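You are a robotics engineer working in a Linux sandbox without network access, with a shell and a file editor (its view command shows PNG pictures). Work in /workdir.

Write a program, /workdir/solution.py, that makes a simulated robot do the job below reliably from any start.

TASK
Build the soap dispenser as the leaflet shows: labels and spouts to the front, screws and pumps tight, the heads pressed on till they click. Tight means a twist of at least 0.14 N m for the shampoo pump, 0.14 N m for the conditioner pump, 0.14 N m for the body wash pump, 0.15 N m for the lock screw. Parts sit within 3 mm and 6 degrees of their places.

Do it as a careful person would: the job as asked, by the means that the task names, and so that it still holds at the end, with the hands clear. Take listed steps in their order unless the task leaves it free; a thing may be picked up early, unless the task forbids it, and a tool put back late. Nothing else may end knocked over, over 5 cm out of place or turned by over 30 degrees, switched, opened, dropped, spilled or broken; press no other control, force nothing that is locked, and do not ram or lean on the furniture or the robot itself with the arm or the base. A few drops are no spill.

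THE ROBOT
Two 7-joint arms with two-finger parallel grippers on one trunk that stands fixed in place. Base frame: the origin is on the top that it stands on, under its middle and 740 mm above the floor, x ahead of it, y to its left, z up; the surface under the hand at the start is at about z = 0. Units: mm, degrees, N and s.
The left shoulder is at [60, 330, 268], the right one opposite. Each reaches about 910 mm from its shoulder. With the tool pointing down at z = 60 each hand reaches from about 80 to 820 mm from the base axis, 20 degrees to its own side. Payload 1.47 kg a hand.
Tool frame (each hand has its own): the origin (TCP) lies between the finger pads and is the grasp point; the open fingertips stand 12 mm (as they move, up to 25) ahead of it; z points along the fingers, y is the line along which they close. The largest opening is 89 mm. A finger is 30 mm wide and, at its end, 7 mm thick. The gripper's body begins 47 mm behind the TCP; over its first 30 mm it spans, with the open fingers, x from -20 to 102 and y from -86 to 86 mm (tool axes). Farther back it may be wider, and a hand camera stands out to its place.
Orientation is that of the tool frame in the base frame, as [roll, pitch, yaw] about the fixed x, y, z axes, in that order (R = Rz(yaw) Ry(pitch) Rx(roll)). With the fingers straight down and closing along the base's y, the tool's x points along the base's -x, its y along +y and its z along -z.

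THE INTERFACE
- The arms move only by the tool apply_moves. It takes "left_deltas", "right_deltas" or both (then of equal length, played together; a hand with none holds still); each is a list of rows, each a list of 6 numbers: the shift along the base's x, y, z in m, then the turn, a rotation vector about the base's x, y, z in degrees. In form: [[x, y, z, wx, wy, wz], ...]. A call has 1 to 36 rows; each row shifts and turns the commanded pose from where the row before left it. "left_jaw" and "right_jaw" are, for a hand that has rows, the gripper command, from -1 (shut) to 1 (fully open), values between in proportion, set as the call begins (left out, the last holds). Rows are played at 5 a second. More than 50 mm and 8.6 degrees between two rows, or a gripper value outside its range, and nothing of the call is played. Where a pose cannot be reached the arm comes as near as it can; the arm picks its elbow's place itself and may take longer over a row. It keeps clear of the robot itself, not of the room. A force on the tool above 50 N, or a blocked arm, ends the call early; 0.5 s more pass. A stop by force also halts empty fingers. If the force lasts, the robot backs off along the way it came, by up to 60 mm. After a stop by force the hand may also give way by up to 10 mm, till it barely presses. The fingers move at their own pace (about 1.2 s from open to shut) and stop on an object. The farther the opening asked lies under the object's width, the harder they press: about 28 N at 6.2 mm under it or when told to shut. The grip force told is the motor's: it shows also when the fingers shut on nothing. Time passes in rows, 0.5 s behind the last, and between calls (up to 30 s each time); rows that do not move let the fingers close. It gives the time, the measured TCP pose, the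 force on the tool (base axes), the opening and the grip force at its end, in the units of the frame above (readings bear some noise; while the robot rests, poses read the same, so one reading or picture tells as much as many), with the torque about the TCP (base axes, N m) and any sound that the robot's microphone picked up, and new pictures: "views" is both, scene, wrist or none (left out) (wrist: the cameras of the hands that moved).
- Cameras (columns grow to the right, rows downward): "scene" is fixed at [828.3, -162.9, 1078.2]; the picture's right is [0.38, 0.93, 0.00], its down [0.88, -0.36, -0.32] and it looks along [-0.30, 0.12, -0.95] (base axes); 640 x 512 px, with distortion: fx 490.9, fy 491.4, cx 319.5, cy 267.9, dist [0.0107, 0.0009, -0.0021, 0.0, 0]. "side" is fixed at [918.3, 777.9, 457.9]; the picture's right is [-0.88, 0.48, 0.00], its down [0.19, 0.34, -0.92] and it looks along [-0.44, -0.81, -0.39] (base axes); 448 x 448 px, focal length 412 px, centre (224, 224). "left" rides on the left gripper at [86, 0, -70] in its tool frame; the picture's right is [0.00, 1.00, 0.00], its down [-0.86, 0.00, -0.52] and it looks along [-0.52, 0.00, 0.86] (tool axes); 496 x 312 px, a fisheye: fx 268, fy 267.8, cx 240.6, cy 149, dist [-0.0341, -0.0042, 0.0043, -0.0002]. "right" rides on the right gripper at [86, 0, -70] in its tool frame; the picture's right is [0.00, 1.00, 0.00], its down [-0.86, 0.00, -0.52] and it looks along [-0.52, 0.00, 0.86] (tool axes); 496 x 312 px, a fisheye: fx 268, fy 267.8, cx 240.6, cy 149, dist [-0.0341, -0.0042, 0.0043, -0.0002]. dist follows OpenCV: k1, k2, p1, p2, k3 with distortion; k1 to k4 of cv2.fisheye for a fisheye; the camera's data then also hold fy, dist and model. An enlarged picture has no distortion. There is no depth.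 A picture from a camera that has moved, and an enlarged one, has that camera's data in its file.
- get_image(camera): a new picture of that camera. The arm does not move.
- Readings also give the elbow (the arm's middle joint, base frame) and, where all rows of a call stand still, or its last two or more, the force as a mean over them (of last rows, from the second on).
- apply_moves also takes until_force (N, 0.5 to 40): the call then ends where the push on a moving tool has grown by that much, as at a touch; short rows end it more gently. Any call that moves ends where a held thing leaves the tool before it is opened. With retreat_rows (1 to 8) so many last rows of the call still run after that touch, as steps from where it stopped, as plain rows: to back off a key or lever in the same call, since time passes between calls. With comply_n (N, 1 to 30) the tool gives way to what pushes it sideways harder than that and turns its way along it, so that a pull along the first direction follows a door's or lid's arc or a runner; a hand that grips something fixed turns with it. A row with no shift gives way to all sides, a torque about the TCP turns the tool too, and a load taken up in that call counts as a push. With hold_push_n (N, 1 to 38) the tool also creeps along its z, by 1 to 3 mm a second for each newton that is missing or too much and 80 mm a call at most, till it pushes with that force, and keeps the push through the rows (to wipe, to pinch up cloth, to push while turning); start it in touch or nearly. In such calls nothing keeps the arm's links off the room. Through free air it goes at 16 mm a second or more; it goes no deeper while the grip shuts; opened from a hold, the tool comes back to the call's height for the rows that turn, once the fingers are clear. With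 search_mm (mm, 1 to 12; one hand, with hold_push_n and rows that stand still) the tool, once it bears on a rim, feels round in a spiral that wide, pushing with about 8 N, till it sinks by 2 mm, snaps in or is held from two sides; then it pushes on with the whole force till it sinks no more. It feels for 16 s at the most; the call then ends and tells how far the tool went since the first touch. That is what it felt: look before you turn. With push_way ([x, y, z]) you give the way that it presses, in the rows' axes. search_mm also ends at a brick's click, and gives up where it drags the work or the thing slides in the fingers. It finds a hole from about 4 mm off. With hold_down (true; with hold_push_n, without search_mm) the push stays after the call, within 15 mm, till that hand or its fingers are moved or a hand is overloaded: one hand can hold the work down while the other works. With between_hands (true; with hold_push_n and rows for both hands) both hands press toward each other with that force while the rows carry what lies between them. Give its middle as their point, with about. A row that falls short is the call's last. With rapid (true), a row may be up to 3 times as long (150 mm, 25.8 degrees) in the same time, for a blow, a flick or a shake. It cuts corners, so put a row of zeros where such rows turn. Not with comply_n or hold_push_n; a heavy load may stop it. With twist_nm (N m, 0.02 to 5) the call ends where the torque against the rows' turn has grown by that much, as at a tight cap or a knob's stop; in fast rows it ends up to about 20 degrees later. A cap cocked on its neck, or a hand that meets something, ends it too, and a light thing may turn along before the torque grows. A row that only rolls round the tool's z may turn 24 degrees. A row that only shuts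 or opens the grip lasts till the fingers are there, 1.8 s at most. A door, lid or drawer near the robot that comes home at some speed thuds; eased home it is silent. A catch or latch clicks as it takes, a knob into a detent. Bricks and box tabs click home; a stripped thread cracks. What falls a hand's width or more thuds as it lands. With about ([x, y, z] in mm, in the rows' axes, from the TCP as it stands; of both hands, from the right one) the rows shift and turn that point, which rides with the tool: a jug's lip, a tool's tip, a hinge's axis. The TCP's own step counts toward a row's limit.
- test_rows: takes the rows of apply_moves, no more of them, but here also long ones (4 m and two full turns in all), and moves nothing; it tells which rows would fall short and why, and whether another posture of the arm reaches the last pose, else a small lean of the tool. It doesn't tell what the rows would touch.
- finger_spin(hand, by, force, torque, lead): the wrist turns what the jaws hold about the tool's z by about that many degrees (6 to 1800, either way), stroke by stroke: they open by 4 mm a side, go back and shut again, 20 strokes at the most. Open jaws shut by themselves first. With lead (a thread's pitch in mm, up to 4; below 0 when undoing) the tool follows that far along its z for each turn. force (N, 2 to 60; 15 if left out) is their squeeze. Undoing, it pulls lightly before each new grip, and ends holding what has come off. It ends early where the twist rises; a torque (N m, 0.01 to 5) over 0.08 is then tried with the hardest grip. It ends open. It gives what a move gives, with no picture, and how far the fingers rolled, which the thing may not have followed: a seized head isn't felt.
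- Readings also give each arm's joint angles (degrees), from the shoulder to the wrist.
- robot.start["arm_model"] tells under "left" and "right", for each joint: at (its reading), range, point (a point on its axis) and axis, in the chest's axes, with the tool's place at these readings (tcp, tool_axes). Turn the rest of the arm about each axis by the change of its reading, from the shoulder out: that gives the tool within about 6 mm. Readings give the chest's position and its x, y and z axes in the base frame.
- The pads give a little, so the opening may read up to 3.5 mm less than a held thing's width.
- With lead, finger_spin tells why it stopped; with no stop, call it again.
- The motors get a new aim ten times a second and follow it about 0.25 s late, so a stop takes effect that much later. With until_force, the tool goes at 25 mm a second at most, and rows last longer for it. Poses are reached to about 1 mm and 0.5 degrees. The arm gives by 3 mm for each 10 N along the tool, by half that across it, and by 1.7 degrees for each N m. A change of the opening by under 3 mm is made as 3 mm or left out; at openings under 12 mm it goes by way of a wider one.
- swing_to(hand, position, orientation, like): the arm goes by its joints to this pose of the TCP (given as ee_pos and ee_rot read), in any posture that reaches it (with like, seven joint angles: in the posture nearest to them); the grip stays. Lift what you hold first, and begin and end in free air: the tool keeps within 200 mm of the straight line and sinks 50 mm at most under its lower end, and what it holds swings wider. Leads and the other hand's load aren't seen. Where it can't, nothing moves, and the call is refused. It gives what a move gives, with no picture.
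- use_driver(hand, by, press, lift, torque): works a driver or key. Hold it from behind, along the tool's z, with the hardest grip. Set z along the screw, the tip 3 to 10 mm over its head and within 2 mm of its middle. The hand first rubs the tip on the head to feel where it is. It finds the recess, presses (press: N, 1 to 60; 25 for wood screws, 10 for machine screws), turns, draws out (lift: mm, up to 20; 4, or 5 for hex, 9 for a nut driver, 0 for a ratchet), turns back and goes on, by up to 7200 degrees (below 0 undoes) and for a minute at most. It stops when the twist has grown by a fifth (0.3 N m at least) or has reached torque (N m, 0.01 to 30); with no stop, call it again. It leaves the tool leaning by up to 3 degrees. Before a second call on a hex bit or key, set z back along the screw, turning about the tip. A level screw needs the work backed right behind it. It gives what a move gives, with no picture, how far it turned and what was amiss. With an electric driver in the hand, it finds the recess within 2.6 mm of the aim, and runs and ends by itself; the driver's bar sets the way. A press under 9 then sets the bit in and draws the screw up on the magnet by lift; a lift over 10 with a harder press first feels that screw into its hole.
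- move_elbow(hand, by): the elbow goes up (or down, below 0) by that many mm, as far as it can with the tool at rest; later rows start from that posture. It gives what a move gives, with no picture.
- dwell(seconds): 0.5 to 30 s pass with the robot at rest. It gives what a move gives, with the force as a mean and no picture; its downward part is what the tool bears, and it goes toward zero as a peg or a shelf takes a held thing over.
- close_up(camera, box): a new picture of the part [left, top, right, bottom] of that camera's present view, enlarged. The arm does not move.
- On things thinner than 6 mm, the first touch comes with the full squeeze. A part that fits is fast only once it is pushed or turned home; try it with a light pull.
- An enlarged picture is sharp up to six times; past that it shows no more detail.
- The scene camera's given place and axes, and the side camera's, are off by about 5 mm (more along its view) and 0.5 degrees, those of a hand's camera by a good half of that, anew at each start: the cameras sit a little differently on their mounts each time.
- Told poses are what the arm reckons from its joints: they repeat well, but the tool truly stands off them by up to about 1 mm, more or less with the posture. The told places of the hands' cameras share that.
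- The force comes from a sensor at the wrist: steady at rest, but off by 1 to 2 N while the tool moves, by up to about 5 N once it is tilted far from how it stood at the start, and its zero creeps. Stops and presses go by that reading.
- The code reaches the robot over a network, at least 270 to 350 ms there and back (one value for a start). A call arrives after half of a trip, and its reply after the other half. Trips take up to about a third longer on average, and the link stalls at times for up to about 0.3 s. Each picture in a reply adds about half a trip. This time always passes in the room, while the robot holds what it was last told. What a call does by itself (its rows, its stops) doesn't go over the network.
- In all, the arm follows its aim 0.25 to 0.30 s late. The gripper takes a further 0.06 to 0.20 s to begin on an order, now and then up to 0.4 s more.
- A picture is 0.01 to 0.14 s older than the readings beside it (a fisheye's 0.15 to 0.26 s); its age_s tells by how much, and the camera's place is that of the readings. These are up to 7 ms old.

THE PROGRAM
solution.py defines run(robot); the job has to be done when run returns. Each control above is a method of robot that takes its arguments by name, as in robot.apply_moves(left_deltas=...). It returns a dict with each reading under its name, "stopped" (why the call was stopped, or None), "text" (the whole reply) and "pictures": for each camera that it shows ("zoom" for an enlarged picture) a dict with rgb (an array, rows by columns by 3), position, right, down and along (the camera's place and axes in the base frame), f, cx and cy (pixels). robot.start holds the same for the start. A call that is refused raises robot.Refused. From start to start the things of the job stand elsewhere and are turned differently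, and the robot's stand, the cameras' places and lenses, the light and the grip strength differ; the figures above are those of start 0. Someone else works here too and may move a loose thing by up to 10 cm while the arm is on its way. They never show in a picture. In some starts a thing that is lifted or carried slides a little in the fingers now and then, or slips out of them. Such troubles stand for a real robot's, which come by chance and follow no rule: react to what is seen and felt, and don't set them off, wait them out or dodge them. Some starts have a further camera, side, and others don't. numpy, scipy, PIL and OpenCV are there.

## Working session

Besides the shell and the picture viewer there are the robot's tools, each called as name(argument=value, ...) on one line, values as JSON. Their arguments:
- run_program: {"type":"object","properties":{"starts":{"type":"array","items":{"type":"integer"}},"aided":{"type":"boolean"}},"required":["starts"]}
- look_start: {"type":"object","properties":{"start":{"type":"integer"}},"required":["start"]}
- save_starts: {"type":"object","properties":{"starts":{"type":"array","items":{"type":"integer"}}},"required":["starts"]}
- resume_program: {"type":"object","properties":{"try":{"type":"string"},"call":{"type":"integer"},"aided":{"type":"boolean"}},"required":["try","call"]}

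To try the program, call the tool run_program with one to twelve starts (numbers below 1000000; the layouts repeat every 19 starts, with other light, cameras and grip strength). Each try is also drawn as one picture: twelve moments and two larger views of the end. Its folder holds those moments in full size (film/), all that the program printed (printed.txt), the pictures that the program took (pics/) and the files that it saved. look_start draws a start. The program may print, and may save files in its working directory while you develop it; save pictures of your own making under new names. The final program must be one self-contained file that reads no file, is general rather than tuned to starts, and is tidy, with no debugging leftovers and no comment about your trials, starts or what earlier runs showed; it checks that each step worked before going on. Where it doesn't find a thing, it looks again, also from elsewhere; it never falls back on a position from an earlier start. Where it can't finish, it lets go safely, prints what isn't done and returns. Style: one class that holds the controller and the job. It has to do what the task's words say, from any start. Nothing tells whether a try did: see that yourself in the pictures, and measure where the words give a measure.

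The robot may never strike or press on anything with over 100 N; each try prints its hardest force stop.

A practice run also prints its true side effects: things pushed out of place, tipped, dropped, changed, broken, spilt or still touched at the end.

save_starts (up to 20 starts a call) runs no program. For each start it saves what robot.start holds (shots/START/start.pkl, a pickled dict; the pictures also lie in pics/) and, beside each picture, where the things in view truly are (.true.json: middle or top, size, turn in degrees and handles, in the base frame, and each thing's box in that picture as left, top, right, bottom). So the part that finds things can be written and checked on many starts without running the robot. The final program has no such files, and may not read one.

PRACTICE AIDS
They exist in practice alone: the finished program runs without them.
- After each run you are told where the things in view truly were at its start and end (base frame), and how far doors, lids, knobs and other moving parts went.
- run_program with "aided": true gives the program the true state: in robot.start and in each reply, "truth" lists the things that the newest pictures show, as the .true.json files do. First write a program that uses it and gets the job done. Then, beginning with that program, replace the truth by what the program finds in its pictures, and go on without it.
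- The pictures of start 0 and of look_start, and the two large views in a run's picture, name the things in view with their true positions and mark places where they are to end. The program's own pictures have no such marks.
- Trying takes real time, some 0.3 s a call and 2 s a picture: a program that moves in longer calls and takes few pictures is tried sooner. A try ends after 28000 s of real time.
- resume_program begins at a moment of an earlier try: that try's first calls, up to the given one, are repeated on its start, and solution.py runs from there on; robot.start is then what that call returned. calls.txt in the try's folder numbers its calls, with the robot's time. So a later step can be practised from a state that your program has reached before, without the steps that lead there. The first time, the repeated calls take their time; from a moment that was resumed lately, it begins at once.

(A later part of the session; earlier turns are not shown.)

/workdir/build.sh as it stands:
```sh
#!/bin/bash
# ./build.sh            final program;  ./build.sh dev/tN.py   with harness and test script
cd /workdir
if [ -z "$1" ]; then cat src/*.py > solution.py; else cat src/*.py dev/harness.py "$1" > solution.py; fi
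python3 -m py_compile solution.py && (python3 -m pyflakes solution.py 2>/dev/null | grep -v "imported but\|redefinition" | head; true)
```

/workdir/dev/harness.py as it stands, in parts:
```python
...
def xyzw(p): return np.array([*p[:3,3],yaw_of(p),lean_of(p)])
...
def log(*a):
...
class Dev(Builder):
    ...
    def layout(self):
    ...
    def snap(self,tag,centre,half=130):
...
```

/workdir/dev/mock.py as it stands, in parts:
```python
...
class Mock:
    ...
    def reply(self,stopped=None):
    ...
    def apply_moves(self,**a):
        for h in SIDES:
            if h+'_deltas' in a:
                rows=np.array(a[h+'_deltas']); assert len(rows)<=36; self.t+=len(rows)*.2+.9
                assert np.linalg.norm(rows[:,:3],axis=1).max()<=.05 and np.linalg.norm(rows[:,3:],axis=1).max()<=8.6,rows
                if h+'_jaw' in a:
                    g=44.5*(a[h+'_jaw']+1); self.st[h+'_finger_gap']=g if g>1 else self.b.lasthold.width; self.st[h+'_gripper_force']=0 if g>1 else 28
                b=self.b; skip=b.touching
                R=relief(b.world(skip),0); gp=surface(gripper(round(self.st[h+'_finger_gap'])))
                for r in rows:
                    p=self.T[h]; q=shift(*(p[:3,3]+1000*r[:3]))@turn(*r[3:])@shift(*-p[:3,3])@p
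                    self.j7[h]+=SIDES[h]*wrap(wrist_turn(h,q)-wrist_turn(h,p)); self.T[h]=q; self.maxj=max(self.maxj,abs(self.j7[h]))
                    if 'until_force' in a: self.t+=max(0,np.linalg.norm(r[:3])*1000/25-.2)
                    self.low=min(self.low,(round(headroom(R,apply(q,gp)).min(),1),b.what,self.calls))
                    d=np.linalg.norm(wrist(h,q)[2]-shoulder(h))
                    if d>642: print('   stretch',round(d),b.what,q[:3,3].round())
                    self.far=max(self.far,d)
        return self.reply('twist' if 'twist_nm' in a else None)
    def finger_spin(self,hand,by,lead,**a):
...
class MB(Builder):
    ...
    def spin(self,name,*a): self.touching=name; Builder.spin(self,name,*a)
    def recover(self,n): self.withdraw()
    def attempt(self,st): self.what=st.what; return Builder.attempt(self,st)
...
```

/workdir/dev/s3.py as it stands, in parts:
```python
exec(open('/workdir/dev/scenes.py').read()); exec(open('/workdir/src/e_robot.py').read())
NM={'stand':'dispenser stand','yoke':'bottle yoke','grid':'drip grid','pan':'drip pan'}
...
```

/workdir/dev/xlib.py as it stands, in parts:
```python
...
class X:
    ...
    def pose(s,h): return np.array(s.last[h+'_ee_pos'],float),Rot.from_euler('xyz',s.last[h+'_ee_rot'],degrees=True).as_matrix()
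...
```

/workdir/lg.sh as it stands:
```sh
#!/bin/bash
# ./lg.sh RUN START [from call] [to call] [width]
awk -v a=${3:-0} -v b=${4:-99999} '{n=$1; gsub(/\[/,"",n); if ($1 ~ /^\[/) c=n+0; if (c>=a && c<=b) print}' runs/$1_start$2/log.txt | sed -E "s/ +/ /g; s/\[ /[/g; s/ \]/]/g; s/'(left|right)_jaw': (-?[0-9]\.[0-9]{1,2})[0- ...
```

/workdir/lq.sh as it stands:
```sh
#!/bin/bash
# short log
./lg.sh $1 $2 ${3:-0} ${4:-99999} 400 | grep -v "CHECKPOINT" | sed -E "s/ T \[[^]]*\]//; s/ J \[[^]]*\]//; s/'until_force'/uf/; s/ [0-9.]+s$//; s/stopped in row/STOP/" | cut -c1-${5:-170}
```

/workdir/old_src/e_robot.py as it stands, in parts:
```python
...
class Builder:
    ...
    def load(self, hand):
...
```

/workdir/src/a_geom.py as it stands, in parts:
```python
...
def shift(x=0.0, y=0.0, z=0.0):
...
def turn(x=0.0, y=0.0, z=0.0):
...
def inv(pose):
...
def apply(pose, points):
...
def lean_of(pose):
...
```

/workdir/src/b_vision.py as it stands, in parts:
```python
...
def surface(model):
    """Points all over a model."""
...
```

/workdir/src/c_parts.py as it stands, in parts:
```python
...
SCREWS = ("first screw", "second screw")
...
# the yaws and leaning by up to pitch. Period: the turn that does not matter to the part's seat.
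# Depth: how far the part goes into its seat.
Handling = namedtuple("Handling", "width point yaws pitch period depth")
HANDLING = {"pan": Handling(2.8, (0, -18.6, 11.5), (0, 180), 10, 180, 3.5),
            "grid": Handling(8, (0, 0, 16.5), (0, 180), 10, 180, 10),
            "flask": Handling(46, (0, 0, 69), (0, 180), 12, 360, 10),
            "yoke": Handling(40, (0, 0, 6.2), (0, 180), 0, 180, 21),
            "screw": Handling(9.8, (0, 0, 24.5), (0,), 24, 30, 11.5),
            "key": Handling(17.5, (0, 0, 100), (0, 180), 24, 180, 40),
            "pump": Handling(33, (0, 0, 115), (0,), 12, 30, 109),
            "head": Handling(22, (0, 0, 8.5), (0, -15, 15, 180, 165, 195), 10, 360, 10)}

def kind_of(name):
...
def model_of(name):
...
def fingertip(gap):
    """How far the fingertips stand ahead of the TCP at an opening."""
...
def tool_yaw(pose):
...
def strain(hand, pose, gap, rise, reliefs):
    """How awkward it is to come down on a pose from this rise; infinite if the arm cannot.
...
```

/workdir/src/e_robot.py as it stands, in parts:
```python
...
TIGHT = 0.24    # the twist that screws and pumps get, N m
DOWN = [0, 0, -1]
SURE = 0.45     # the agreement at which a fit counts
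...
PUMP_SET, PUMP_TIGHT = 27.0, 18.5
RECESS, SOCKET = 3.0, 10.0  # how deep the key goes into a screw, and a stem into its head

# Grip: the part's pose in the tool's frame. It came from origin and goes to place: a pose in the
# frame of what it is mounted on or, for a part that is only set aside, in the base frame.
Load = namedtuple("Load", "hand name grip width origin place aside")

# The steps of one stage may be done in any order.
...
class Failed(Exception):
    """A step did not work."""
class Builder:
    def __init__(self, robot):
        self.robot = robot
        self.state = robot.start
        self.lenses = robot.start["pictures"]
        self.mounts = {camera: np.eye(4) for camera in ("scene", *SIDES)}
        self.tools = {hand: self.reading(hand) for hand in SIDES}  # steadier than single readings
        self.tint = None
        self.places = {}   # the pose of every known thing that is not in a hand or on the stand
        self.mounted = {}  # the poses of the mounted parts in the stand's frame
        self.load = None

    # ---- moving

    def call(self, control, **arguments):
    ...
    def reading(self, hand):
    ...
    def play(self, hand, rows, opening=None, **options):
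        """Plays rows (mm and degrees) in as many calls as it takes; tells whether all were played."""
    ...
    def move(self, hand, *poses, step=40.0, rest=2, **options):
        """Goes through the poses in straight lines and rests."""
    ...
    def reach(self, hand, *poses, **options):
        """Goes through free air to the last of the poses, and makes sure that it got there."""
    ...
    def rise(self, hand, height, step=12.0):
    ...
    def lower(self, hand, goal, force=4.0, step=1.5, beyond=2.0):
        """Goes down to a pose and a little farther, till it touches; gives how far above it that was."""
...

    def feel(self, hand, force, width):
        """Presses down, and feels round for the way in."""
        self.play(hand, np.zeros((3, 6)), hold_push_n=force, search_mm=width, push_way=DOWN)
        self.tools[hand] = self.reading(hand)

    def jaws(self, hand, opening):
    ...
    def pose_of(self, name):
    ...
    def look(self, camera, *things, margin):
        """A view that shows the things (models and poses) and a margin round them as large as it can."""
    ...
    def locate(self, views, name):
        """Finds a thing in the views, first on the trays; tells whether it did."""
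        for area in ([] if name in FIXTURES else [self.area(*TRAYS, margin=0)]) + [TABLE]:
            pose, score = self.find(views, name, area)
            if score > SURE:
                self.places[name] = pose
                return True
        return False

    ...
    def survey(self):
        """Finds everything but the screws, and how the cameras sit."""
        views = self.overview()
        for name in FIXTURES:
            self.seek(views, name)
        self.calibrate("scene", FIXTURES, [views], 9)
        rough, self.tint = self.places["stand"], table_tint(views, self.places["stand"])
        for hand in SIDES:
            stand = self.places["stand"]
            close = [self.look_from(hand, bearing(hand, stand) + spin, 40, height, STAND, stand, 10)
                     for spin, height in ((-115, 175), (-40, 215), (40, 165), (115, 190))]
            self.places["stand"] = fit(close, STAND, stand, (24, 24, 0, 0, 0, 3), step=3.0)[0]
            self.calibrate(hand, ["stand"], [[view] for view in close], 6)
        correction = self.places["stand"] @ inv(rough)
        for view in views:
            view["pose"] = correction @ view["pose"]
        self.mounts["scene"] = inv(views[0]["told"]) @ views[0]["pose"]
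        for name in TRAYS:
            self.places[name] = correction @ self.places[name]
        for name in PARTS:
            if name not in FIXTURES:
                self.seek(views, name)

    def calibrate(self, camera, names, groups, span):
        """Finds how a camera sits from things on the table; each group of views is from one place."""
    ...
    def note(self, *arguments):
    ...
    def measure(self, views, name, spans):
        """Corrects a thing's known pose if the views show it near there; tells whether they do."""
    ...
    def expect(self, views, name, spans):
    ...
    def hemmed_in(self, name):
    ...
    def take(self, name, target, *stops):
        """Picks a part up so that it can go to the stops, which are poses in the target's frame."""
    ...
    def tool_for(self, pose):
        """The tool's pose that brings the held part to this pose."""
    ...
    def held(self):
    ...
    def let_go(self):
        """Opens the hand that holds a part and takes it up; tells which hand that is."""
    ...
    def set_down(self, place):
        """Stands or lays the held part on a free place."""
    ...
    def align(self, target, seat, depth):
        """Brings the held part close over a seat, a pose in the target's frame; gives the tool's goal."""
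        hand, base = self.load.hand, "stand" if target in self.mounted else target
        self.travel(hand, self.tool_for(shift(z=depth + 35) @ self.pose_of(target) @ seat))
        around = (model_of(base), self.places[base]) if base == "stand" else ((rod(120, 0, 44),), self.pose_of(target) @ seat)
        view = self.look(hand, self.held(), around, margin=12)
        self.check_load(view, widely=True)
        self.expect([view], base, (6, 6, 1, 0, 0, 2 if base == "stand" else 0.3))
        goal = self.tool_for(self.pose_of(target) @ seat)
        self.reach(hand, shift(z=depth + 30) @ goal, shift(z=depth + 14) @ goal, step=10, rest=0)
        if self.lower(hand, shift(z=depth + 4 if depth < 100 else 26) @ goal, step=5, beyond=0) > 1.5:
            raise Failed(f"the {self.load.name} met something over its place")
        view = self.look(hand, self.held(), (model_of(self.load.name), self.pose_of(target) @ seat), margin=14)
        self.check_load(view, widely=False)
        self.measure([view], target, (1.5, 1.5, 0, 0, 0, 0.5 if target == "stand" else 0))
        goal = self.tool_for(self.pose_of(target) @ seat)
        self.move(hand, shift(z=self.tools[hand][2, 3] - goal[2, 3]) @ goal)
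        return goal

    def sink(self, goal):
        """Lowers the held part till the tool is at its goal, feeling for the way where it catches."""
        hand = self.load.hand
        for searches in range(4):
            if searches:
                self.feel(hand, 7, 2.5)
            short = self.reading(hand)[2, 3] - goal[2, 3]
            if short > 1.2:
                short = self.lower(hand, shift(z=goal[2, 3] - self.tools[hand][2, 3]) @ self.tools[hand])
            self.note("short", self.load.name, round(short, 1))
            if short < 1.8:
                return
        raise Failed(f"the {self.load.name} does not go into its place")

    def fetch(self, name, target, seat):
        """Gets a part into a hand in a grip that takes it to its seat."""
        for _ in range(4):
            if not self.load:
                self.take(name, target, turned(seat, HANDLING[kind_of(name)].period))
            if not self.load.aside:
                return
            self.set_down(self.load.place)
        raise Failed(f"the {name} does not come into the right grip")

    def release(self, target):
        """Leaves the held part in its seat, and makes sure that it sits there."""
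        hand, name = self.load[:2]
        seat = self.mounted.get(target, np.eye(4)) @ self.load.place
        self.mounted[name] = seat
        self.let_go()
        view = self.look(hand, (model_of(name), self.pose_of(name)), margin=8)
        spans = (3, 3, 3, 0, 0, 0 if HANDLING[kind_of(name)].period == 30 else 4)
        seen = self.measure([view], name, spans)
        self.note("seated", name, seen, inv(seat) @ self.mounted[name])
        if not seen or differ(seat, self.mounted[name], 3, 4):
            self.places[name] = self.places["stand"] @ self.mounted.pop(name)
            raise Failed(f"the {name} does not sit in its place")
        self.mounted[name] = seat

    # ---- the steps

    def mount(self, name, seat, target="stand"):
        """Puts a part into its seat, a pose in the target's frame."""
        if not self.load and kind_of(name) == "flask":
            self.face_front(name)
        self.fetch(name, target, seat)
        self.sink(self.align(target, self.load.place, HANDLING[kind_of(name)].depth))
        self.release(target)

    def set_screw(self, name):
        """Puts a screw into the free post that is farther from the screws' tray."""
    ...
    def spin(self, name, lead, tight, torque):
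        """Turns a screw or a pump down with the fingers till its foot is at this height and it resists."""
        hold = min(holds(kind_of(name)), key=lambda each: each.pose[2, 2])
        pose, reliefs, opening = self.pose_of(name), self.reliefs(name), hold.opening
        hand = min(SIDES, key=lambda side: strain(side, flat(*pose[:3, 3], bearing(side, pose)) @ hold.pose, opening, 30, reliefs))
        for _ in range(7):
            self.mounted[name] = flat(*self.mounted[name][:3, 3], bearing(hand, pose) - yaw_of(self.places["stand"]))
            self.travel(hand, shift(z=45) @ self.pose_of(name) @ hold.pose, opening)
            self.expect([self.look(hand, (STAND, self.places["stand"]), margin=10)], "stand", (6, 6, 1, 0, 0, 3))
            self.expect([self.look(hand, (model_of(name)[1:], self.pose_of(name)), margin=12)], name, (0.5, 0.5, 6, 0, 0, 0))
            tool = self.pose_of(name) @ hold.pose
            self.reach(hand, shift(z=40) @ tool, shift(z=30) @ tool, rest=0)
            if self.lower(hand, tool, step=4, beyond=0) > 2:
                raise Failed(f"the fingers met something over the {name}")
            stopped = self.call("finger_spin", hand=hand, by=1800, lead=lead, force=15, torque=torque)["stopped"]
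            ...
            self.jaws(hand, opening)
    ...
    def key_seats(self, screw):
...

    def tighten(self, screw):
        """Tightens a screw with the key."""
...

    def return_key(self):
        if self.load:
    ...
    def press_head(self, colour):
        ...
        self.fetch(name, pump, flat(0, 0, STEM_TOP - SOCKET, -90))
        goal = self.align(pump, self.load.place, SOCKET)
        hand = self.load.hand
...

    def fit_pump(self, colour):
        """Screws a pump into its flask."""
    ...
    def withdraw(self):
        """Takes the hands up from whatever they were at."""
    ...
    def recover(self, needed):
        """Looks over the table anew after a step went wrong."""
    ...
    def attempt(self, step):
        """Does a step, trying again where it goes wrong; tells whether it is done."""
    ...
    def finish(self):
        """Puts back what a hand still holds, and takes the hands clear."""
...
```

```bash
cd /workdir; ./lq.sh 013 43 46 58 200; ./lq.sh 013 39 26 40 200; cat runs/013_start43/printed.txt; grep -il "left the tool" runs/*/log.txt; ./lq.sh 011 5 0 999 200 | grep -B6 -A6 "slid\|tilt [1-9][0-9]" | head -60
```

```text
46 fit6 grid [541.23 254.09 4. -94.79 0.] d [-1.77 -0.75 0. 0. 0. -0.33] score 0.90
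47 l 3 t174 [541.2 253.9 59.6] y265 l0.4 F [0. 0. 0.2] gap 18.1 0.0 
48 l 5 {uf: 6} t176 [541.1 253.7 44.] y265 l0.4 F [0. 0. 0.1] gap 18.1 0.0 
49 l 5 {uf: 3} t178 [541. 253.7 40.8] y265 l0.3 F [-0.2 0.1 0.] gap 18.1 0.0 
50 l 3 {jaw -1.0} t180 [541.1 253.7 40.9] y265 l0.3 F [-0.1 0. 0.2] gap 8.1 27.6 
51 l 4 t182 [541.9 253.8 61.7] y265 l0.4 F [-0.1 0. -0.1] gap 1.5 1.3 
51 FAILED the drip grid the grid slipped out of the fingers
53 l 5 t183 [541.7 253.8 61.2] y265 l0.4 F [-0.2 0.1 -0.1] gap 0.0 21.1 STOP 1 ( 
53 TEXT STOP 1 (left hand): the held thing left the tool; the commanded pose is now the measured one
54 l 22 t188 [328.8 539.9 329.5] y38 l0.1 F [-0.2 0.1 0.] gap 0.0 20.8 
57 find stand [477.76 -14.98 0. -83.34 0.] [0.88 0.88 0.59 0.57]
57 find pump tray [491.11 296.87 0. 85.46 0.] [0.85 0.85 0.85 0.6]
57 find flask tray [473.23 -328.61 0. 82.6 0.] [0.7 0.7 0.56 0.5]
57 find yoke [488.85 -330.02 14. 82.59 0.] [0.71 0.71 0.52 0.47]
57 find key [606.57 377.46 4. 86.27 0.] [0.7 0.7 0.69 0.48]
57 find orange flask [405.84 -233.51 4. 83.65 0.] [0.84 0.84 0.46 0.36]
57 find green flask [383.98 -401.92 4. 80.89 0.] [0.81 0.81 0.76 0.5]
57 find blue flask [394.89 -317.72 4. 83.83 0.] [0.83 0.82 0.44 0.43]
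57 find orange pump [386.98 304.61 11. 0. 0.] [0.78 0.77 0.48 0.34]
57 find green pump [391.29 360.43 11. 0. 0.] [0.77 0.77 0.77 0.48]
57 find blue pump [382.67 248.96 11. 0. 0.] [0.76 0.76 0.49 0.36]
57 find orange head [463.92 333.85 4. -5.23 0.] [0.76 0.76 0.51 0.47]
57 find green head [454.46 214.41 4. -5.19 0.] [0.77 0.77 0.56 0.44]
57 find blue head [459.16 274.17 4. -5.34 0.] [0.79 0.79 0.59 0.51]
57 find grid [542.19 252.46 4. 85.47 0.] [0.95 0.76 0.75 0.66]
57 PLAN grid left w8 take 0.3 lean 0 wound -85 cost 0.0 
58 l 22 {jaw -0.59} t225 [541.4 252.5 76.8] y266 l0.1 F [-0.3 0.2 0.] gap 18.1 0.0 
26 r 22 t115 [599.7 -450.2 291.] y0 l0.4 F [0.3 0.2 -0.3] gap 88.8 0.1 
28 r 9 t118 [598.5 -224.5 289.4] y0 l0.2 F [0.2 0. 0.1] gap 88.8 0.1 
30 r 9 t122 [599.7 -0.2 289.6] y-0 l0.2 F [0. 0.1 -0.2] gap 88.8 0.1 
32 r 19 t127 [328.7 -539.3 330.2] y-38 l0.3 F [0.3 0. -0.1] gap 88.8 0.0 
33 l move_elbow {'by': 100} t129 [330.2 540.4 330.2] y38 l0.2 F [-0.3 -0.1 0.1] gap 88.8 0.0 
34 l 14 t133 [600. 224. 289.6] y0 l0.1 F [-0.4 -0.3 0.4] gap 88.8 0.0 
36 l 9 t136 [599.8 450.1 290.3] y-0 l0.1 F [0.3 0. 0.3] gap 88.8 0.0 
37 find orange flask [398.26 -224.25 4. -1.44 0.] [0.78 0.38 0.36 0.3]
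37 find green flask [399.9 -394.18 4. -1.72 0.] [0.83 0.81 0.5 0.44]
37 find blue flask [400.18 -309.46 4. -0.11 0.] [0.79 0.63 0.48 0.44]
37 find orange pump [393.28 301.68 11. 0. 0.] [0.64 0.64 0.46 0.41]
37 find green pump [395.06 357.51 11. 0. 0.] [0.66 0.4 0.37 0.36]
37 find blue pump [391.52 245.72 11. 0. 0.] [0.62 0.42 0.39 0.38]
37 find orange head [469.87 334.79 4. -2.74 0.] [0.84 0.51 0.47 0.46]
37 find green head [465.93 215.16 4. -1.93 0.] [0.77 0.53 0.5 0.5]
37 find blue head [467.84 275.63 4. -3.16 0.] [0.82 0.56 0.56 0.53]
38 l 11 t158 [329.9 540.5 330.2] y38 l0.1 F [-0.1 -0.3 0.1] gap 88.8 0.0 
39 r 12 t161 [443. -223.9 184.9] y-2 l0.4 F [0.1 -0.1 -0.2] gap 88.8 0.0 
40 fit0 label [399.76 -224.47 4. 89.62 0.] d [-0.18 -1.5 0. 0. 0. 1.07] score 0.86
40 front [399.76 -224.47 4. 89.62 0.]
40 PLAN orange flask left w46 take 0.0 lean 0 wound -32 cost 0.0 
the drip grid: the grid slipped out of the fingers
the blue head: the blue head does not sit in its place
the blue head: there is no way to grip the blue head
Not done: the blue head
runs/012_start26/log.txt
runs/013_start43/log.txt
```

```bash
cd /workdir; ./lq.sh 013 39 40 60 200 | head -40; grep -B14 -A6 "left the tool" runs/012_start26/log.txt | sed -E "s/ +/ /g; s/ J \[[^]]*\]//; s/ T \[[^]]*\]//" | cut -c1-190; ./lq.sh 011 5 0 999 200 | grep -E "TRUE.*flask" | head -20
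```

```text
40 fit0 label [399.76 -224.47 4. 89.62 0.] d [-0.18 -1.5 0. 0. 0. 1.07] score 0.86
40 front [399.76 -224.47 4. 89.62 0.]
40 PLAN orange flask left w46 take 0.0 lean 0 wound -32 cost 0.0 
41 r 12 t166 [329. -540.3 330.1] y-38 l0.3 F [0.4 0.2 -0.2] gap 88.8 0.1 
42 l 24 {jaw 0.25} t172 [399.8 -222.7 175.7] y-90 l0.3 F [-0.2 0. 0.4] gap 56.0 0.0 
43 l 3 {jaw 0.25} t173 [400. -225.4 177.3] y269 l0.1 F [0. 0.1 0.4] gap 56.0 0.1 
44 fit1 orange flask [398.81 -224.01 4. 89.09 0.] d [0.46 0.95 0. 0. 0. -0.53] score 0.91
45 l 2 t176 [398.6 -223.5 160.] y269 l0.3 F [0.4 -0.4 0.2] gap 56.0 0.1 
46 l 14 {uf: 6} t179 [399. -223.9 93.5] y269 l0.1 F [0. 0. 0.2] gap 56.0 0.2 
47 l 4 {uf: 3} t181 [398.7 -224.1 91.4] y269 l0.1 F [-0.1 0. 0.2] gap 56.0 0.1 
48 l 3 {jaw -1.0} t183 [398.8 -224. 90.5] y269 l0.1 F [-0.1 0.1 0.4] gap 46.0 26.5 
49 TRUE shampoo flask [398.0, -224.0, 72.0] 89.0 tilt 0
49 l 4 t185 [399. -223.9 111.3] y269 l0.1 F [-0.1 -0.1 -0.4] gap 46.0 27.4 
50 TRUE shampoo flask [496.0, -60.0, 103.0] 112.0 tilt 0
50 l 12 t188 [496.5 -60.3 142.1] y-68 l0.2 F [-0.5 0.1 -0.2] gap 46.0 27.0 
51 slid orange flask [0.36 0.02 -14.95 -0.01 -0.33 0.01] 0.6216187825598019 0.7887523448304092
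51 fit2 held orange flask [496.05 -58.88 39.75 111.89 0.37] d [0.42 0.06 -2.95 -0.01 -0.33 0.01] score 0.79
51 fit3 stand [492.33 5.13 0.79 111.1 0.] d [0.77 0.28 0.79 0. 0. -0.62] score 0.80
52 TRUE shampoo flask [496.0, -61.0, 97.0] 111.0 tilt 0
52 l 4 t194 [496.7 -61.4 136.5] y-69 l0.3 F [-0.1 -0.1 -0.3] gap 46.0 27.2 
53 TRUE shampoo flask [496.0, -61.0, 87.0] 111.0 tilt 0
53 l 3 {uf: 4.0} t195 [496.6 -61.3 126.4] y-69 l0.3 F [-0.2 -0.1 0.1] gap 46.0 26.7 
54 fit4 held orange flask [496.05 -60.19 24.4 110.83 0.34] d [-0. 0.05 -0. 0.01 -0. -0.04] score 0.81
54 fit5 stand [492.97 4.89 0.79 111.03 0.] d [-0.45 -0.51 0. 0. 0. -0.07] score 0.85
55 TRUE shampoo flask [496.0, -60.0, 87.0] 111.0 tilt 1
55 l 3 t198 [497. -60.2 126.6] y-69 l0.8 F [-0.1 0.1 -0.1] gap 46.0 26.8 
56 TRUE shampoo flask [497.0, -60.0, 79.0] 111.0 tilt 0
56 l 12 {uf: 4.0} t201 [497.3 -60.3 118.9] y-69 l0.7 F [-0.1 0.2 0.8] gap 46.0 27.4 STOP 9 ( 
56 short orange flask 5.6
57 TRUE shampoo flask [495.0, -60.0, 73.0] 111.0 tilt 1
57 l 3 {'hold_push_n': 7, 'search_mm': 2.5, 'push_way': [0, 0, -1]} t206 [495.7 -59.7 112.9] y-69 l1.0 F [0.3 -0.1 1.3] gap 46.0 27.4 STOP 3 ( {'the left tool went since the first touch': [-1.8, 1.2, 
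57 TEXT the left tool went since the first touch: [-1.8, 1.2, -5.8] / STOP 3 (left hand): it sank and bears again, or is held from two sides; the commanded pose is now the measured one
57 short orange flask -0.4
58 TRUE shampoo flask [495.0, -61.0, 73.0] 111.0 tilt 0
58 l 3 {jaw 0.25} t208 [495.7 -59.8 112.9] y-69 l0.9 F [0.2 -0.1 0.4] gap 56.4 0.1 
59 l 4 t209 [495.9 -59.6 157.9] y-69 l1.0 F [-0.1 0. 0.3] gap 56.4 0.1 
60 fit6 orange flask [495.75 -60.62 10.15 111.26 0.] d [-0.15 0.91 -0.64 0. 0. 0.23] score 0.90
60 seated orange flask True [-0.15 0.91 -0.64 0. 0. 0.23]
60 PLAN orange pump left w33 take 0.0 lean 0 wound 5 cost 0.0 
[38 481] r 6 t158 [482. 10.5 86.4] y24 l0.2 F [0.1 0.1 0. ] gap 12.7 0.1 
[39 484] fit22 PAN [ 488.69 -7.24 10.12 -155.72 0.27] d [-0.07 -0.07 -1.85 -0.26 -0.01 0.25] score 0.87 0.5s
[39 484] CHECKPOINT pan
[39 484] plan grid left 1.65 180
[40 488] r move_elbow {'hand': 'right', 'by': 100} t160 [482.3 10.3 86.4] y24 l0.2 F [-0.2 -0.1 -0.4] gap 12.7 0.1 
[41 496] r 20 t165 [ 329.3 -540.3 329.5] y-38 l0.2 F [ 0. -0.1 -0.3] gap 12.7 0.0 
[42 498] l move_elbow {'hand': 'left', 'by': 100} t167 [329.9 540.4 331. ] y38 l0.2 F [ 0.8 -0.3 -0.6] gap 88.9 0.1 
[43 508] l 21 {'left_jaw': -0.5056179775280899} t174 [549. 261.3 83. ] y266 l0.3 F [ 0.4 -0.3 -0.2] gap 22.1 0.1 
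[44 511] fit23 GRID [547.97 261.01 4. -94.02 0. ] d [ 0.91 -0.97 0. 0. 0. 0.08] score 0.82 0.5s
[45 514] l 2 t176 [548.1 260.8 61. ] y266 l0.3 F [ 0.6 -0.2 -0.4] gap 22.1 0.0 
[46 517] l 7 {'until_force': 6} t178 [547.7 260.8 38.4] y266 l0.3 F [ 0.4 -0.3 -0.1] gap 22.1 0.0 
[47 524] l 3 {'left_jaw': -1.0} t180 [547.7 260.9 38.5] y266 l0.3 F [0.7 0. 0. ] gap 8.1 28.1 
[48 532] TRUE drip grid [547.0, 261.0, 16.0] 86.0 tilt 0
[48 532] l 6 t182 [548. 261. 58.5] y266 l0.3 F [ 0.6 -0.4 -0.3] gap 0.0 22.5 stopped in row 6 ( 
[48 532] TEXT stopped in row 6 (left hand): the held thing left the tool; the commanded pose is now the measured one
[48 532] Traceback (most recent call last):
 File "solution.py", line 985, in run
 try: f(robot)
 ~^^^^^^^
 File "solution.py", line 1045, in run
 b.mount('grid',both(shift(0,PAN_Y,PLATE+PAN_FLOOR)),10); b.checkpoint('grid')
 ~~~~~~~^^^^^^^^^^^^^^^^^^^^^^^^^^^^^^^^^^^^^^^^^^^^^^^^
 File "solution.py", line 916, in mount
 self.take(hand, name, hold)
 ~~~~~~~~~^^^^^^^^^^^^^^^^^^
 File "solution.py", line 883, in take
 self.reach(hand, shift(z=20) @ goal, step=5)
 ~~~~~~~~~~^^^^^^^^^^^^^^^^^^^^^^^^^^^^^^^^^^
 File "solution.py", line 662, in reach
 raise Failed(f"the {hand} hand was stopped: {self.state['stopped']}")
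<run_path>.Failed: the left hand was stopped: stopped in row 6 (left hand): the held thing left the tool; the commanded pose is now the measured one
```

```bash
cd /workdir; for d in runs/013_*; do echo $d $(tail -1 $d/log.txt | cut -d']' -f1) $(grep -oE " t[0-9]+ " $d/log.txt | tail -1) $(stat -c '%y' $d/log.txt | cut -c12-19) $(stat -c '%y' $d/film.png | cut -c12-19) $(ls $d/pics | wc -l); done; OMP_NUM_THREADS=1 python3 dev/mock.py 10 15 18
```

```text
runs/013_start38 [33 543 t131 02:35:09 00:00:00 42
runs/013_start39 [103 1236 t390 02:46:14 00:00:00 80
runs/013_start40 [29 553 t130 02:35:22 00:00:00 42
runs/013_start41 [59 757 t227 02:39:24 00:00:00 66
runs/013_start42 [108 1355 t433 02:48:13 00:00:00 76
runs/013_start43 [159 2329 t607 03:04:57 00:00:00 102
runs/013_start46 [66 871 t226 02:40:08 00:00:00 58
runs/013_start47 [128 1866 t476 02:57:56 00:00:00 80
runs/013_start48 [31 559 t128 02:34:57 00:00:00 42
runs/013_start52 [69 791 t223 02:39:57 00:00:00 58
runs/013_start53 [31 565 t137 02:35:34 00:00:00 42
runs/013_start56 [31 549 t134 02:35:53 00:00:00 42
The dispenser is built.
10 t1247 calls273 pics94 j7 141 far637 low (np.float64(-0.5), 'the yoke', 91) 13s
   fs:l12/0.8+1.2 ss:l0/0.0+0.0 ke:l24/1.3+2.1 op:l0/0.0+0.4 gp:l12/0.2+0.3 bp:r0/0.0+0.0 oh:l0/0.0+2.3 gh:l10/0.2+1.9 bh:l10/0.2+2.8
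The dispenser is built.
15 t1290 calls301 pics100 j7 141 far640 low (np.float64(-3.3), 'the second screw', 120) 27s
   fs:l12/0.8+1.4 ss:l0/0.2+27.5* ss:r52/4.4+1.9 ss:r0/0.0+0.0 ke:l24/1.2+2.2 op:r12/0.2+0.2 gp:l12/0.2+0.2 bp:l0/0.0+0.0 oh:l10/0.2+3.3 gh:r0/0.0+0.2 bh:l0/0.0+0.2
The dispenser is built.
18 t1284 calls296 pics98 j7 143 far638 low (np.float64(-5.0), 'the second screw', 116) 18s
   fs:l12/0.8+0.3 SHOVEl21g28d44/2.4 SHOVEl21g28d29/0.7 ss:l45/4.2+3.1 ss:r0/0.0+0.0 ke:l12/0.5+1.0 op:r12/0.2+0.2 gp:l12/0.2+0.3 bp:r0/0.0+0.1 oh:l0/0.0+0.5 gh:r0/0.0+0.5 bh:r0/0.3+0.5
```

```bash
cd /workdir; cp -r src /tmp/src_013; python3 - <<'E'
import re
p='src/e_robot.py'; s=open(p).read()
def rep(a,b,n=1):
    global s
    assert s.count(a)==n,(a,s.count(a)); s=s.replace(a,b)
rep('''RECESS, SOCKET = 3.0, 10.0  # how deep the key goes into a screw, and a stem into its head
''','''RECESS, SOCKET = 3.0, 10.0  # how deep the key goes into a screw, and a stem into its head

# Places to try round a seat, the likeliest first: a camera tells less along its view (x) than across.
PECKS = sorted(((i + j / 2, 0.87 * j, 0) for i, j in product(range(-5, 6), repeat=2)),
               key=lambda spot: math.hypot(spot[0] + 0.2, 1.6 * spot[1]))[:23]
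''')
rep('''    def feel(self, hand, force, width):
        """Presses down, and feels round for the way in."""
        self.play(hand, np.zeros((3, 6)), hold_push_n=force, search_mm=width, push_way=DOWN)
        self.tools[hand] = self.reading(hand)
''','''    def peck(self, hand, goal, spot, lift):
        """Goes up a little and down again to a spot beside the goal; gives how far above it that touched."""
        aim, height = shift(*apply(turn(z=tool_yaw(goal)), spot)) @ goal, self.tools[hand][2, 3] + lift
        self.move(hand, shift(z=lift) @ self.tools[hand], shift(z=height - aim[2, 3]) @ aim, step=3, rest=1)
        return self.lower(hand, aim, 3, step=1.0)

    def click(self, hand, force):
        """Presses straight down with this force; tells whether something clicked."""
        self.move(hand, shift(z=-26) @ self.tools[hand], step=2, until_force=force)
        self.note("click", force, self.state.get("heard"))
        return bool(self.state.get("heard"))
''')
rep('''self.calibrate(hand, ["stand"], [[view] for view in close], 6)''','''self.calibrate(hand, ["stand"], [[view] for view in close], 8)''')
rep('''        if score > SURE:
            self.load = self.load._replace(grip=inv(self.tools[hand]) @ pose)
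''','''        # Most parts sit in the fingers just as they were measured before, unless they clearly moved.
        moved = np.linalg.norm(apply(pose - self.tools[hand] @ grip, surface(model)), axis=1).max()
        self.note("moved", round(moved, 1))
        if score > SURE and (moved > 2.8 or kind_of(name) in ("screw", "key")):
            self.load = self.load._replace(grip=inv(self.tools[hand]) @ pose)
''')
rep('''self.expect([view], base, (6, 6, 1, 0, 0, 2 if base == "stand" else 0.3))''','''self.expect([view], base, (6, 6, 0, 0, 0, 2 if base == "stand" else 0.3))''')
rep('''"stand", (6, 6, 1, 0, 0, 3))''','''"stand", (6, 6, 0, 0, 0, 3))''')
rep('''        goal = self.tool_for(self.pose_of(target) @ seat)
        self.move(hand, shift(z=self.tools[hand][2, 3] - goal[2, 3]) @ goal)
        return goal
''','''        return self.tool_for(self.pose_of(target) @ seat)
''')
a=s.index('    def sink(self, goal):'); b=s.index('    def fetch(')
s=s[:a]+'''    def sink(self, goal, within=1.6):
        """Lowers the held part till the tool is this near its goal, trying round about where it catches."""
        hand, name = self.load[:2]
        pitch, centre, spots, catch = HANDLING[kind_of(name)].play, np.zeros(3), list(PECKS), -np.inf
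        while spots:
            spot = centre + pitch * np.array(spots.pop(0))
            short = self.peck(hand, goal, spot, 1.8 * (catch > 0))
            self.note("short", name, spot[:2], round(short, 1))
            if short < within:
                return
            if short < catch - 3:  # through one hole and on the rim of the next
                centre, spots = spot, PECKS[1:]
            catch = short if catch < 0 else min(catch, short)
        raise Failed(f"the {name} does not go into its place")

'''+s[b:]
a=s.index('    def release(self, target):'); b=s.index('    # ---- the steps')
s=s[:a]+'''    def release(self, target):
        """Leaves the held part in its seat on the target; tells which hand held it."""
        self.mounted[self.load.name] = self.mounted.get(target, np.eye(4)) @ self.load.place
        return self.let_go()

    def confirm(self, hand, name):
        """Makes sure that a part sits in its seat."""
        seat = self.mounted[name]
        view = self.look(hand, (model_of(name), self.pose_of(name)), margin=8)
        seen = self.measure([view], name, (2, 2, 2, 0, 0, 0 if HANDLING[kind_of(name)].period == 30 else 3))
        self.note("seated", name, seen, inv(seat) @ self.mounted[name])
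        if not seen:
            self.places[name] = self.places["stand"] @ self.mounted.pop(name)
            raise Failed(f"the {name} does not sit in its place")
        self.mounted[name] = seat

'''+s[b:]
rep('''        self.release(target)

    def set_screw''','''        self.confirm(self.release(target), name)

    def set_screw''')
a=s.index('    def tighten(self, screw):'); b=s.index('    def return_key(')
s=s[:a]+'''    def twist(self, hand, axis, by, **options):
        """Turns the hand slowly about an upright axis through a point; tells whether that was stopped."""
        rows = [[0, 0, 0, 0, 0, math.copysign(3, by)]] * round(abs(by) / 3)
        played = self.play(hand, rows, about=(axis - self.tools[hand][:3, 3]).tolist(), **options)
        self.tools[hand] = self.reading(hand)
        return not played

    def tighten(self, screw):
        """Tightens a screw with the key, a sixth of a turn at a time."""
        if not self.load:
            self.take("key", "stand", *(self.key_seats(each) for each in SCREWS))
        hand, reliefs = self.load.hand, self.reliefs()
        seat = min(self.key_seats(screw), key=lambda pose: sum(min(50, strain(
            hand, self.tool_for(self.places["stand"] @ pose @ turn(z=-by)), 18, 35 * (by == 0), reliefs)) for by in (0, 33, 66)))
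        goal = self.align(screw, inv(self.mounted[screw]) @ seat, RECESS)
        spots, lift = list(PECKS[:self.tries]), 0
        for _ in range(30):
            touch = self.peck(hand, goal, 0.6 * np.array(spots[0]), lift)
            tip = self.held()[1][:3, 3]
            stopped = self.twist(hand, tip, -66, hold_push_n=5, push_way=DOWN, twist_nm=TIGHT)
            short = self.reading(hand)[2, 3] - goal[2, 3]
            self.note("key", spots[0][:2], round(touch, 1), round(short, 1), stopped)
            if short < RECESS - 1.2:
                self.twist(hand, tip, 3)
            else:
                spots.pop(0)
            self.rise(hand, RECESS + 3 - short, step=2)
            if stopped and short < RECESS - 1.2:
                return
            if not spots:
                break
        raise Failed(f"the key does not tighten the {screw}")

'''+s[b:]
a=s.index('        goal = self.align(pump, self.load.place, SOCKET)'); b=s.index('    def fit_pump(')
s=s[:a]+'''        self.sink(self.align(pump, self.load.place, SOCKET), within=SOCKET - 1.6)
        clicked = self.click(self.load.hand, 18)
        hand = self.release(pump)
        for force in (28, 38):
            if not clicked:
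                self.jaws(hand, 0)
                tips = apply(self.tools[hand], [0, 0, fingertip(0)])
                over = shift(*apply(self.pose_of(name), [0, 0, 18 + SOCKET]) - tips) @ self.tools[hand]
                self.reach(hand, shift(z=10) @ over, over, step=10)
                clicked = self.click(hand, force)
                self.move(hand, shift(z=25) @ over, step=10, rest=0)
        self.confirm(hand, name)

'''+s[b:]
rep('''        self.load = None

    # ---- moving''','''        self.load = None
        self.tries = 23

    # ---- moving''')
open(p,'w').write(s)
p='src/c_parts.py'; s=open(p).read()
rep('''# Depth: how far the part goes into its seat.''','''# Depth: how far the part goes into its seat. Play: how loosely it fits there.''')
rep('pitch period depth")','pitch period depth play")')
for a,b in (('180, 3.5)','180, 3.5, 0.9)'),('10, 180, 10)','10, 180, 10, 1.6)'),('12, 360, 10)','12, 360, 10, 1.0)'),('180, 21)','180, 21, 1.2)'),('30, 11.5)','30, 11.5, 0.8)'),('180, 40)','180, 40, 1.2)'),('30, 109)','30, 109, 0.9)'),('10, 360, 10)','10, 360, 10, 0.9)')): rep(a,b)
open(p,'w').write(s)
E
sed -n 1,12p dev/s3.py; grep -n "left the tool\|heard" runs/013_start42/log.txt | head
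```

```text
exec(open('/workdir/dev/scenes.py').read()); exec(open('/workdir/src/e_robot.py').read())
NM={'stand':'dispenser stand','yoke':'bottle yoke','grid':'drip grid','pan':'drip pan'}
for c,n in zip(COLOURS,('shampoo','conditioner','body wash')): NM.update({c+' flask':n+' flask',c+' pump':n+' pump',c+' head':n+' pump head'})
def true_places(s):
    T=truth(s); A,B=tray_truth(s); P={'pump tray':A,'flask tray':B@shift(0,15),'key':A@shift(90,-108,4)}
    for k,n in NM.items():
        t=T[n]; p=flat(*t['centre'][:2],t['foot_top_z'][0],t['yaw'])
        if 'head' in k: p=p@turn(z=-90)@shift(-17.5)
        P[k]=p
    return P
if __name__=='__main__':
  D=scene_sets(sys.argv[1] if len(sys.argv)>1 else '01[12]_*')
179:[103 1328]     l 3 {'hold_push_n': 30, 'search_mm': 2.5, 'push_way': [0, 0, -1]} t422 [396.2  18.2 165.8] y-68 l0.4 F [-1.3  0.4  1.9] T [-0.01 -0.07  0.  ] gap 22.1 28.2 J [18, 2, 24, 125, -1, 53, -25] stopped in row 3 ( {'the left tool went since the first touch': [0.2, -0.7, -17.4], 'heard': 'snap'}
180:[103 1328]       TEXT the left tool went since the first touch: [0.2, -0.7, -17.4] / heard: snap / stopped in row 3 (left hand): it sank and bears again, or is held from two sides; the commanded pose is now the measured one
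```

```bash
cd /workdir; python3 - <<'E'
p='src/e_robot.py'; s=open(p).read()
def rep(a,b,n=1):
    global s
    assert s.count(a)==n,(a,s.count(a)); s=s.replace(a,b)
rep('shift(z=-26) @ self.tools[hand], step=2','shift(z=-34) @ self.tools[hand], step=2')
rep('spots, lift = list(PECKS[:self.tries]), 0','spots = list(PECKS[:self.tries])')
rep('0.6 * np.array(spots[0]), lift)','0.6 * np.array(spots[0]), 0)')
open(p,'w').write(s)
p='dev/mock.py'; s=open(p).read()
rep("""                for r in rows:
                    p=self.T[h]; q=shift(*(p[:3,3]+1000*r[:3]))@turn(*r[3:])@shift(*-p[:3,3])@p
""","""                if a.get('until_force',0)>=18: rows=rows[:3]
                ab=self.T[h][:3,3]+a['about'] if 'about' in a else None
                for r in rows:
                    p=self.T[h]; c=p[:3,3] if ab is None else ab; q=shift(*(c+1000*r[:3]))@turn(*r[3:])@shift(*-c)@p
""")
rep("self.reply('twist' if 'twist_nm' in a else None)","self.reply('twist' if 'twist_nm' in a or a.get('until_force',0)>=18 else None)")
rep("    def recover(self,n)","    def sink(self,goal,within=1.6): Builder.sink(self,shift(z=(7+2)*(within>5)+1.5*(within<5))@goal,within)\n    def recover(self,n)")
open(p,'w').write(s)
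E
cat > dev/t5.py <<'E'
ATTEMPTS=3
class T5(Dev):
    driver=False
    def tighten(self,screw):
        if self.driver and screw==SCREWS[0]:
            self.driver=False
            if not self.load: self.take("key","stand",*(self.key_seats(each) for each in SCREWS))
            hand,reliefs=self.load.hand,self.reliefs()
            seat=min(self.key_seats(screw),key=lambda pose: sum(min(50,strain(hand,self.tool_for(self.places["stand"]@pose@turn(z=-by)),18,35*(by==0),reliefs)) for by in(0,33,66)))
            goal=self.align(screw,inv(self.mounted[screw])@seat,RECESS)
            if 180-lean_of(goal)<3:
                self.move(hand,shift(z=7)@goal); log('DRIVER goal',xyzw(goal))
                r=self.call('use_driver',hand=hand,by=400,press=10,lift=5,torque=0.24); self.tools[hand]=self.reading(hand)
                self.rise(hand,12,step=3)
                if r['stopped'] and 'no recess' not in r['stopped']: return
        self.tries=9
        Dev.tighten(self,screw)
    def build(self):
        steps=list(self.steps()); bad=[]
        while steps:
            step=min((s for s in steps if s.stage==steps[0].stage),key=lambda s:self.hemmed_in(s.part)); steps.remove(step)
            try: ok=self.attempt(step)
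            except Exception: log(traceback.format_exc()); ok=False
            if not ok:
                bad.append(step.what)
                if step.stage in(1,4,5): break
                if self.load and self.load.name!='key':
                    try: self.withdraw(); self.set_down(self.load.origin)
                    except Exception: log(traceback.format_exc()); break
                w=step.what.split()
                if 'screw' in step.what: steps=[s for s in steps if ' '.join(w[-2:]) not in s.what or step.stage>6.15]
                if 'pump' in step.what: steps=[s for s in steps if w[-2]+' head' not in s.what]
        self.finish(); print('BAD',bad,[s.what for s in steps]); log('END',bad)
@guarded
def run(robot):
    b=T5(robot); L=b.layout(); log('LAYOUT',L); b.driver=L in(2,8,6,16,17)
    b.build()
    b.snap('end',b.places['stand'][:3,3])
E
export OMP_NUM_THREADS=1; (python3 dev/mock.py 2 3 8 14 15 18 > /tmp/m1.txt 2>&1 &  python3 dev/mock.py 10 9 6 11 16 17 > /tmp/m2.txt 2>&1; wait); cat /tmp/m1.txt /tmp/m2.txt
```

```text
The dispenser is built.
2 t1363 calls327 pics100 j7 138 far623 low (np.float64(-3.3), 'the second screw', 124) 23s
   fs:l12/0.6+0.2 SHOVEl15g28d44/1.5 ss:l0/0.0+28.6* ss:l52/5.4+1.9 ss:r0/0.0+0.0 ke:l0/0.3+0.0 op:l0/0.0+0.0 gp:l0/0.0+0.0 bp:l0/0.0+0.0 oh:l0/0.0+0.2 gh:l0/0.0+0.2 bh:l0/0.0+0.2
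The dispenser is built.
3 t1326 calls321 pics100 j7 157 far583 low (np.float64(-4.0), 'the second screw', 121) 20s
   fs:l12/0.6+0.2 ss:l9/0.1+28.7* ss:l52/4.3+1.9 ss:l0/0.0+0.0 ke:l0/0.3+0.0 op:l0/0.0+0.0 gp:l0/0.0+0.0 bp:l0/0.0+0.0 oh:l0/0.0+0.3 gh:l0/0.0+0.3 bh:l0/0.0+0.3
The dispenser is built.
8 t1347 calls325 pics100 j7 142 far594 low (np.float64(-3.3), 'the second screw', 124) 21s
   fs:l12/0.5+0.2 ss:l0/0.0+27.5* ss:l52/4.3+1.9 ss:l0/0.0+0.0 ke:l0/0.2+0.2 op:l0/0.0+0.0 gp:l0/0.0+0.0 bp:l0/0.0+0.0 oh:l0/0.0+0.6 gh:l0/0.0+0.6 bh:l0/0.0+0.6
   stretch 653 the second screw [ 360. -317.  166.]
   stretch 645 the second screw [ 360. -317.  118.]
The dispenser is built.
14 t1348 calls326 pics100 j7 139 far653 low (np.float64(-3.3), 'the second screw', 125) 23s
   fs:l0/0.0+0.0 SHOVEl30g28d44/4.2 ss:l0/0.0+29.0* ss:l52/4.4+1.9 ss:l0/0.0+0.0 ke:l0/0.3+0.0 op:l0/0.0+0.0 gp:l0/0.0+0.0 bp:l0/0.0+0.0 oh:l0/0.0+0.2 gh:l0/0.0+0.2 bh:l0/0.0+0.2
The dispenser is built.
15 t1377 calls330 pics100 j7 141 far640 low (np.float64(-3.3), 'the second screw', 120) 18s
   fs:l12/0.8+1.4 ss:l0/0.2+27.5* ss:r52/4.4+1.9 ss:r0/0.0+0.0 ke:l24/1.2+2.2 op:r12/0.2+0.2 gp:l12/0.2+0.2 bp:l0/0.0+0.0 oh:l10/0.2+3.3 gh:r0/0.0+0.2 bh:l0/0.0+0.2
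The dispenser is built.
18 t1371 calls325 pics98 j7 143 far638 low (np.float64(-5.0), 'the second screw', 116) 14s
   fs:l12/0.8+0.3 SHOVEl21g28d44/2.4 SHOVEl21g28d29/0.7 ss:l45/4.2+3.1 ss:r0/0.0+0.0 ke:l12/0.5+1.0 op:r12/0.2+0.2 gp:l12/0.2+0.3 bp:r0/0.0+0.1 oh:l0/0.0+0.5 gh:r0/0.0+0.5 bh:r0/0.3+0.5
The dispenser is built.
10 t1331 calls301 pics94 j7 141 far638 low (np.float64(1.0), 'the yoke', 91) 12s
   fs:l12/0.8+1.2 ss:l0/0.0+0.0 ke:l24/1.3+2.1 op:l0/0.0+0.4 gp:l12/0.2+0.3 bp:r0/0.0+0.0 oh:l0/0.0+2.3 gh:l10/0.2+1.9 bh:l10/0.2+2.8
The dispenser is built.
9 t1320 calls306 pics94 j7 158 far618 low (np.float64(1.0), 'the yoke', 94) 11s
   fs:l12/0.5+0.2 ss:l0/0.0+0.0 ke:l12/0.5+0.9 op:l12/0.2+0.2 gp:l0/0.0+0.0 bp:l0/0.0+0.0 oh:l0/0.0+0.9 bh:l0/0.1+0.5 gh:l0/0.0+0.7
The dispenser is built.
6 t1288 calls299 pics94 j7 143 far589 low (np.float64(1.0), 'the yoke', 91) 11s
   fs:l12/0.6+0.2 ss:l0/0.0+0.0 ke:l12/0.5+0.5 op:l12/0.2+0.2 gp:l0/0.0+0.0 bp:l0/0.0+0.0 oh:l0/0.0+0.3 gh:l0/0.0+0.3 bh:l0/0.0+1.4
The dispenser is built.
11 t1293 calls300 pics94 j7 141 far619 low (np.float64(1.0), 'the yoke', 92) 11s
   fs:l12/0.5+0.2 ss:l0/0.0+0.0 ke:l12/0.5+0.5 op:l0/0.0+0.0 gp:l0/0.0+0.0 bp:l0/0.0+0.0 oh:l0/0.0+0.5 gh:l0/0.0+0.5 bh:l0/0.0+0.5
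The dispenser is built.
16 t1331 calls313 pics96 j7 140 far602 low (np.float64(-0.5), 'the orange head', 241) 19s
   fs:l12/0.5+0.2 ss:l0/0.0+0.0 ke:l0/0.2+0.1 op:l0/0.0+0.0 gp:l0/0.0+0.0 bp:l0/0.0+0.0 oh:l0/0.0+21.0* oh:l0/0.4+0.0 gh:l10/0.2+3.8 bh:l0/1.2+0.7
The dispenser is built.
17 t1350 calls315 pics96 j7 152 far611 low (np.float64(-0.5), 'the green head', 262) 20s
   fs:l12/0.5+0.2 ss:l0/0.0+0.0 ke:l0/0.2+0.0 op:l0/0.0+0.0 gp:l0/0.0+0.0 bp:l0/0.0+0.0 oh:l0/1.3+0.5 gh:l0/0.0+20.5* gh:r0/0.1+0.2 bh:l10/0.2+3.7
```

```bash
cd /workdir; ./build.sh dev/t5.py
```

```text
(no output)
```

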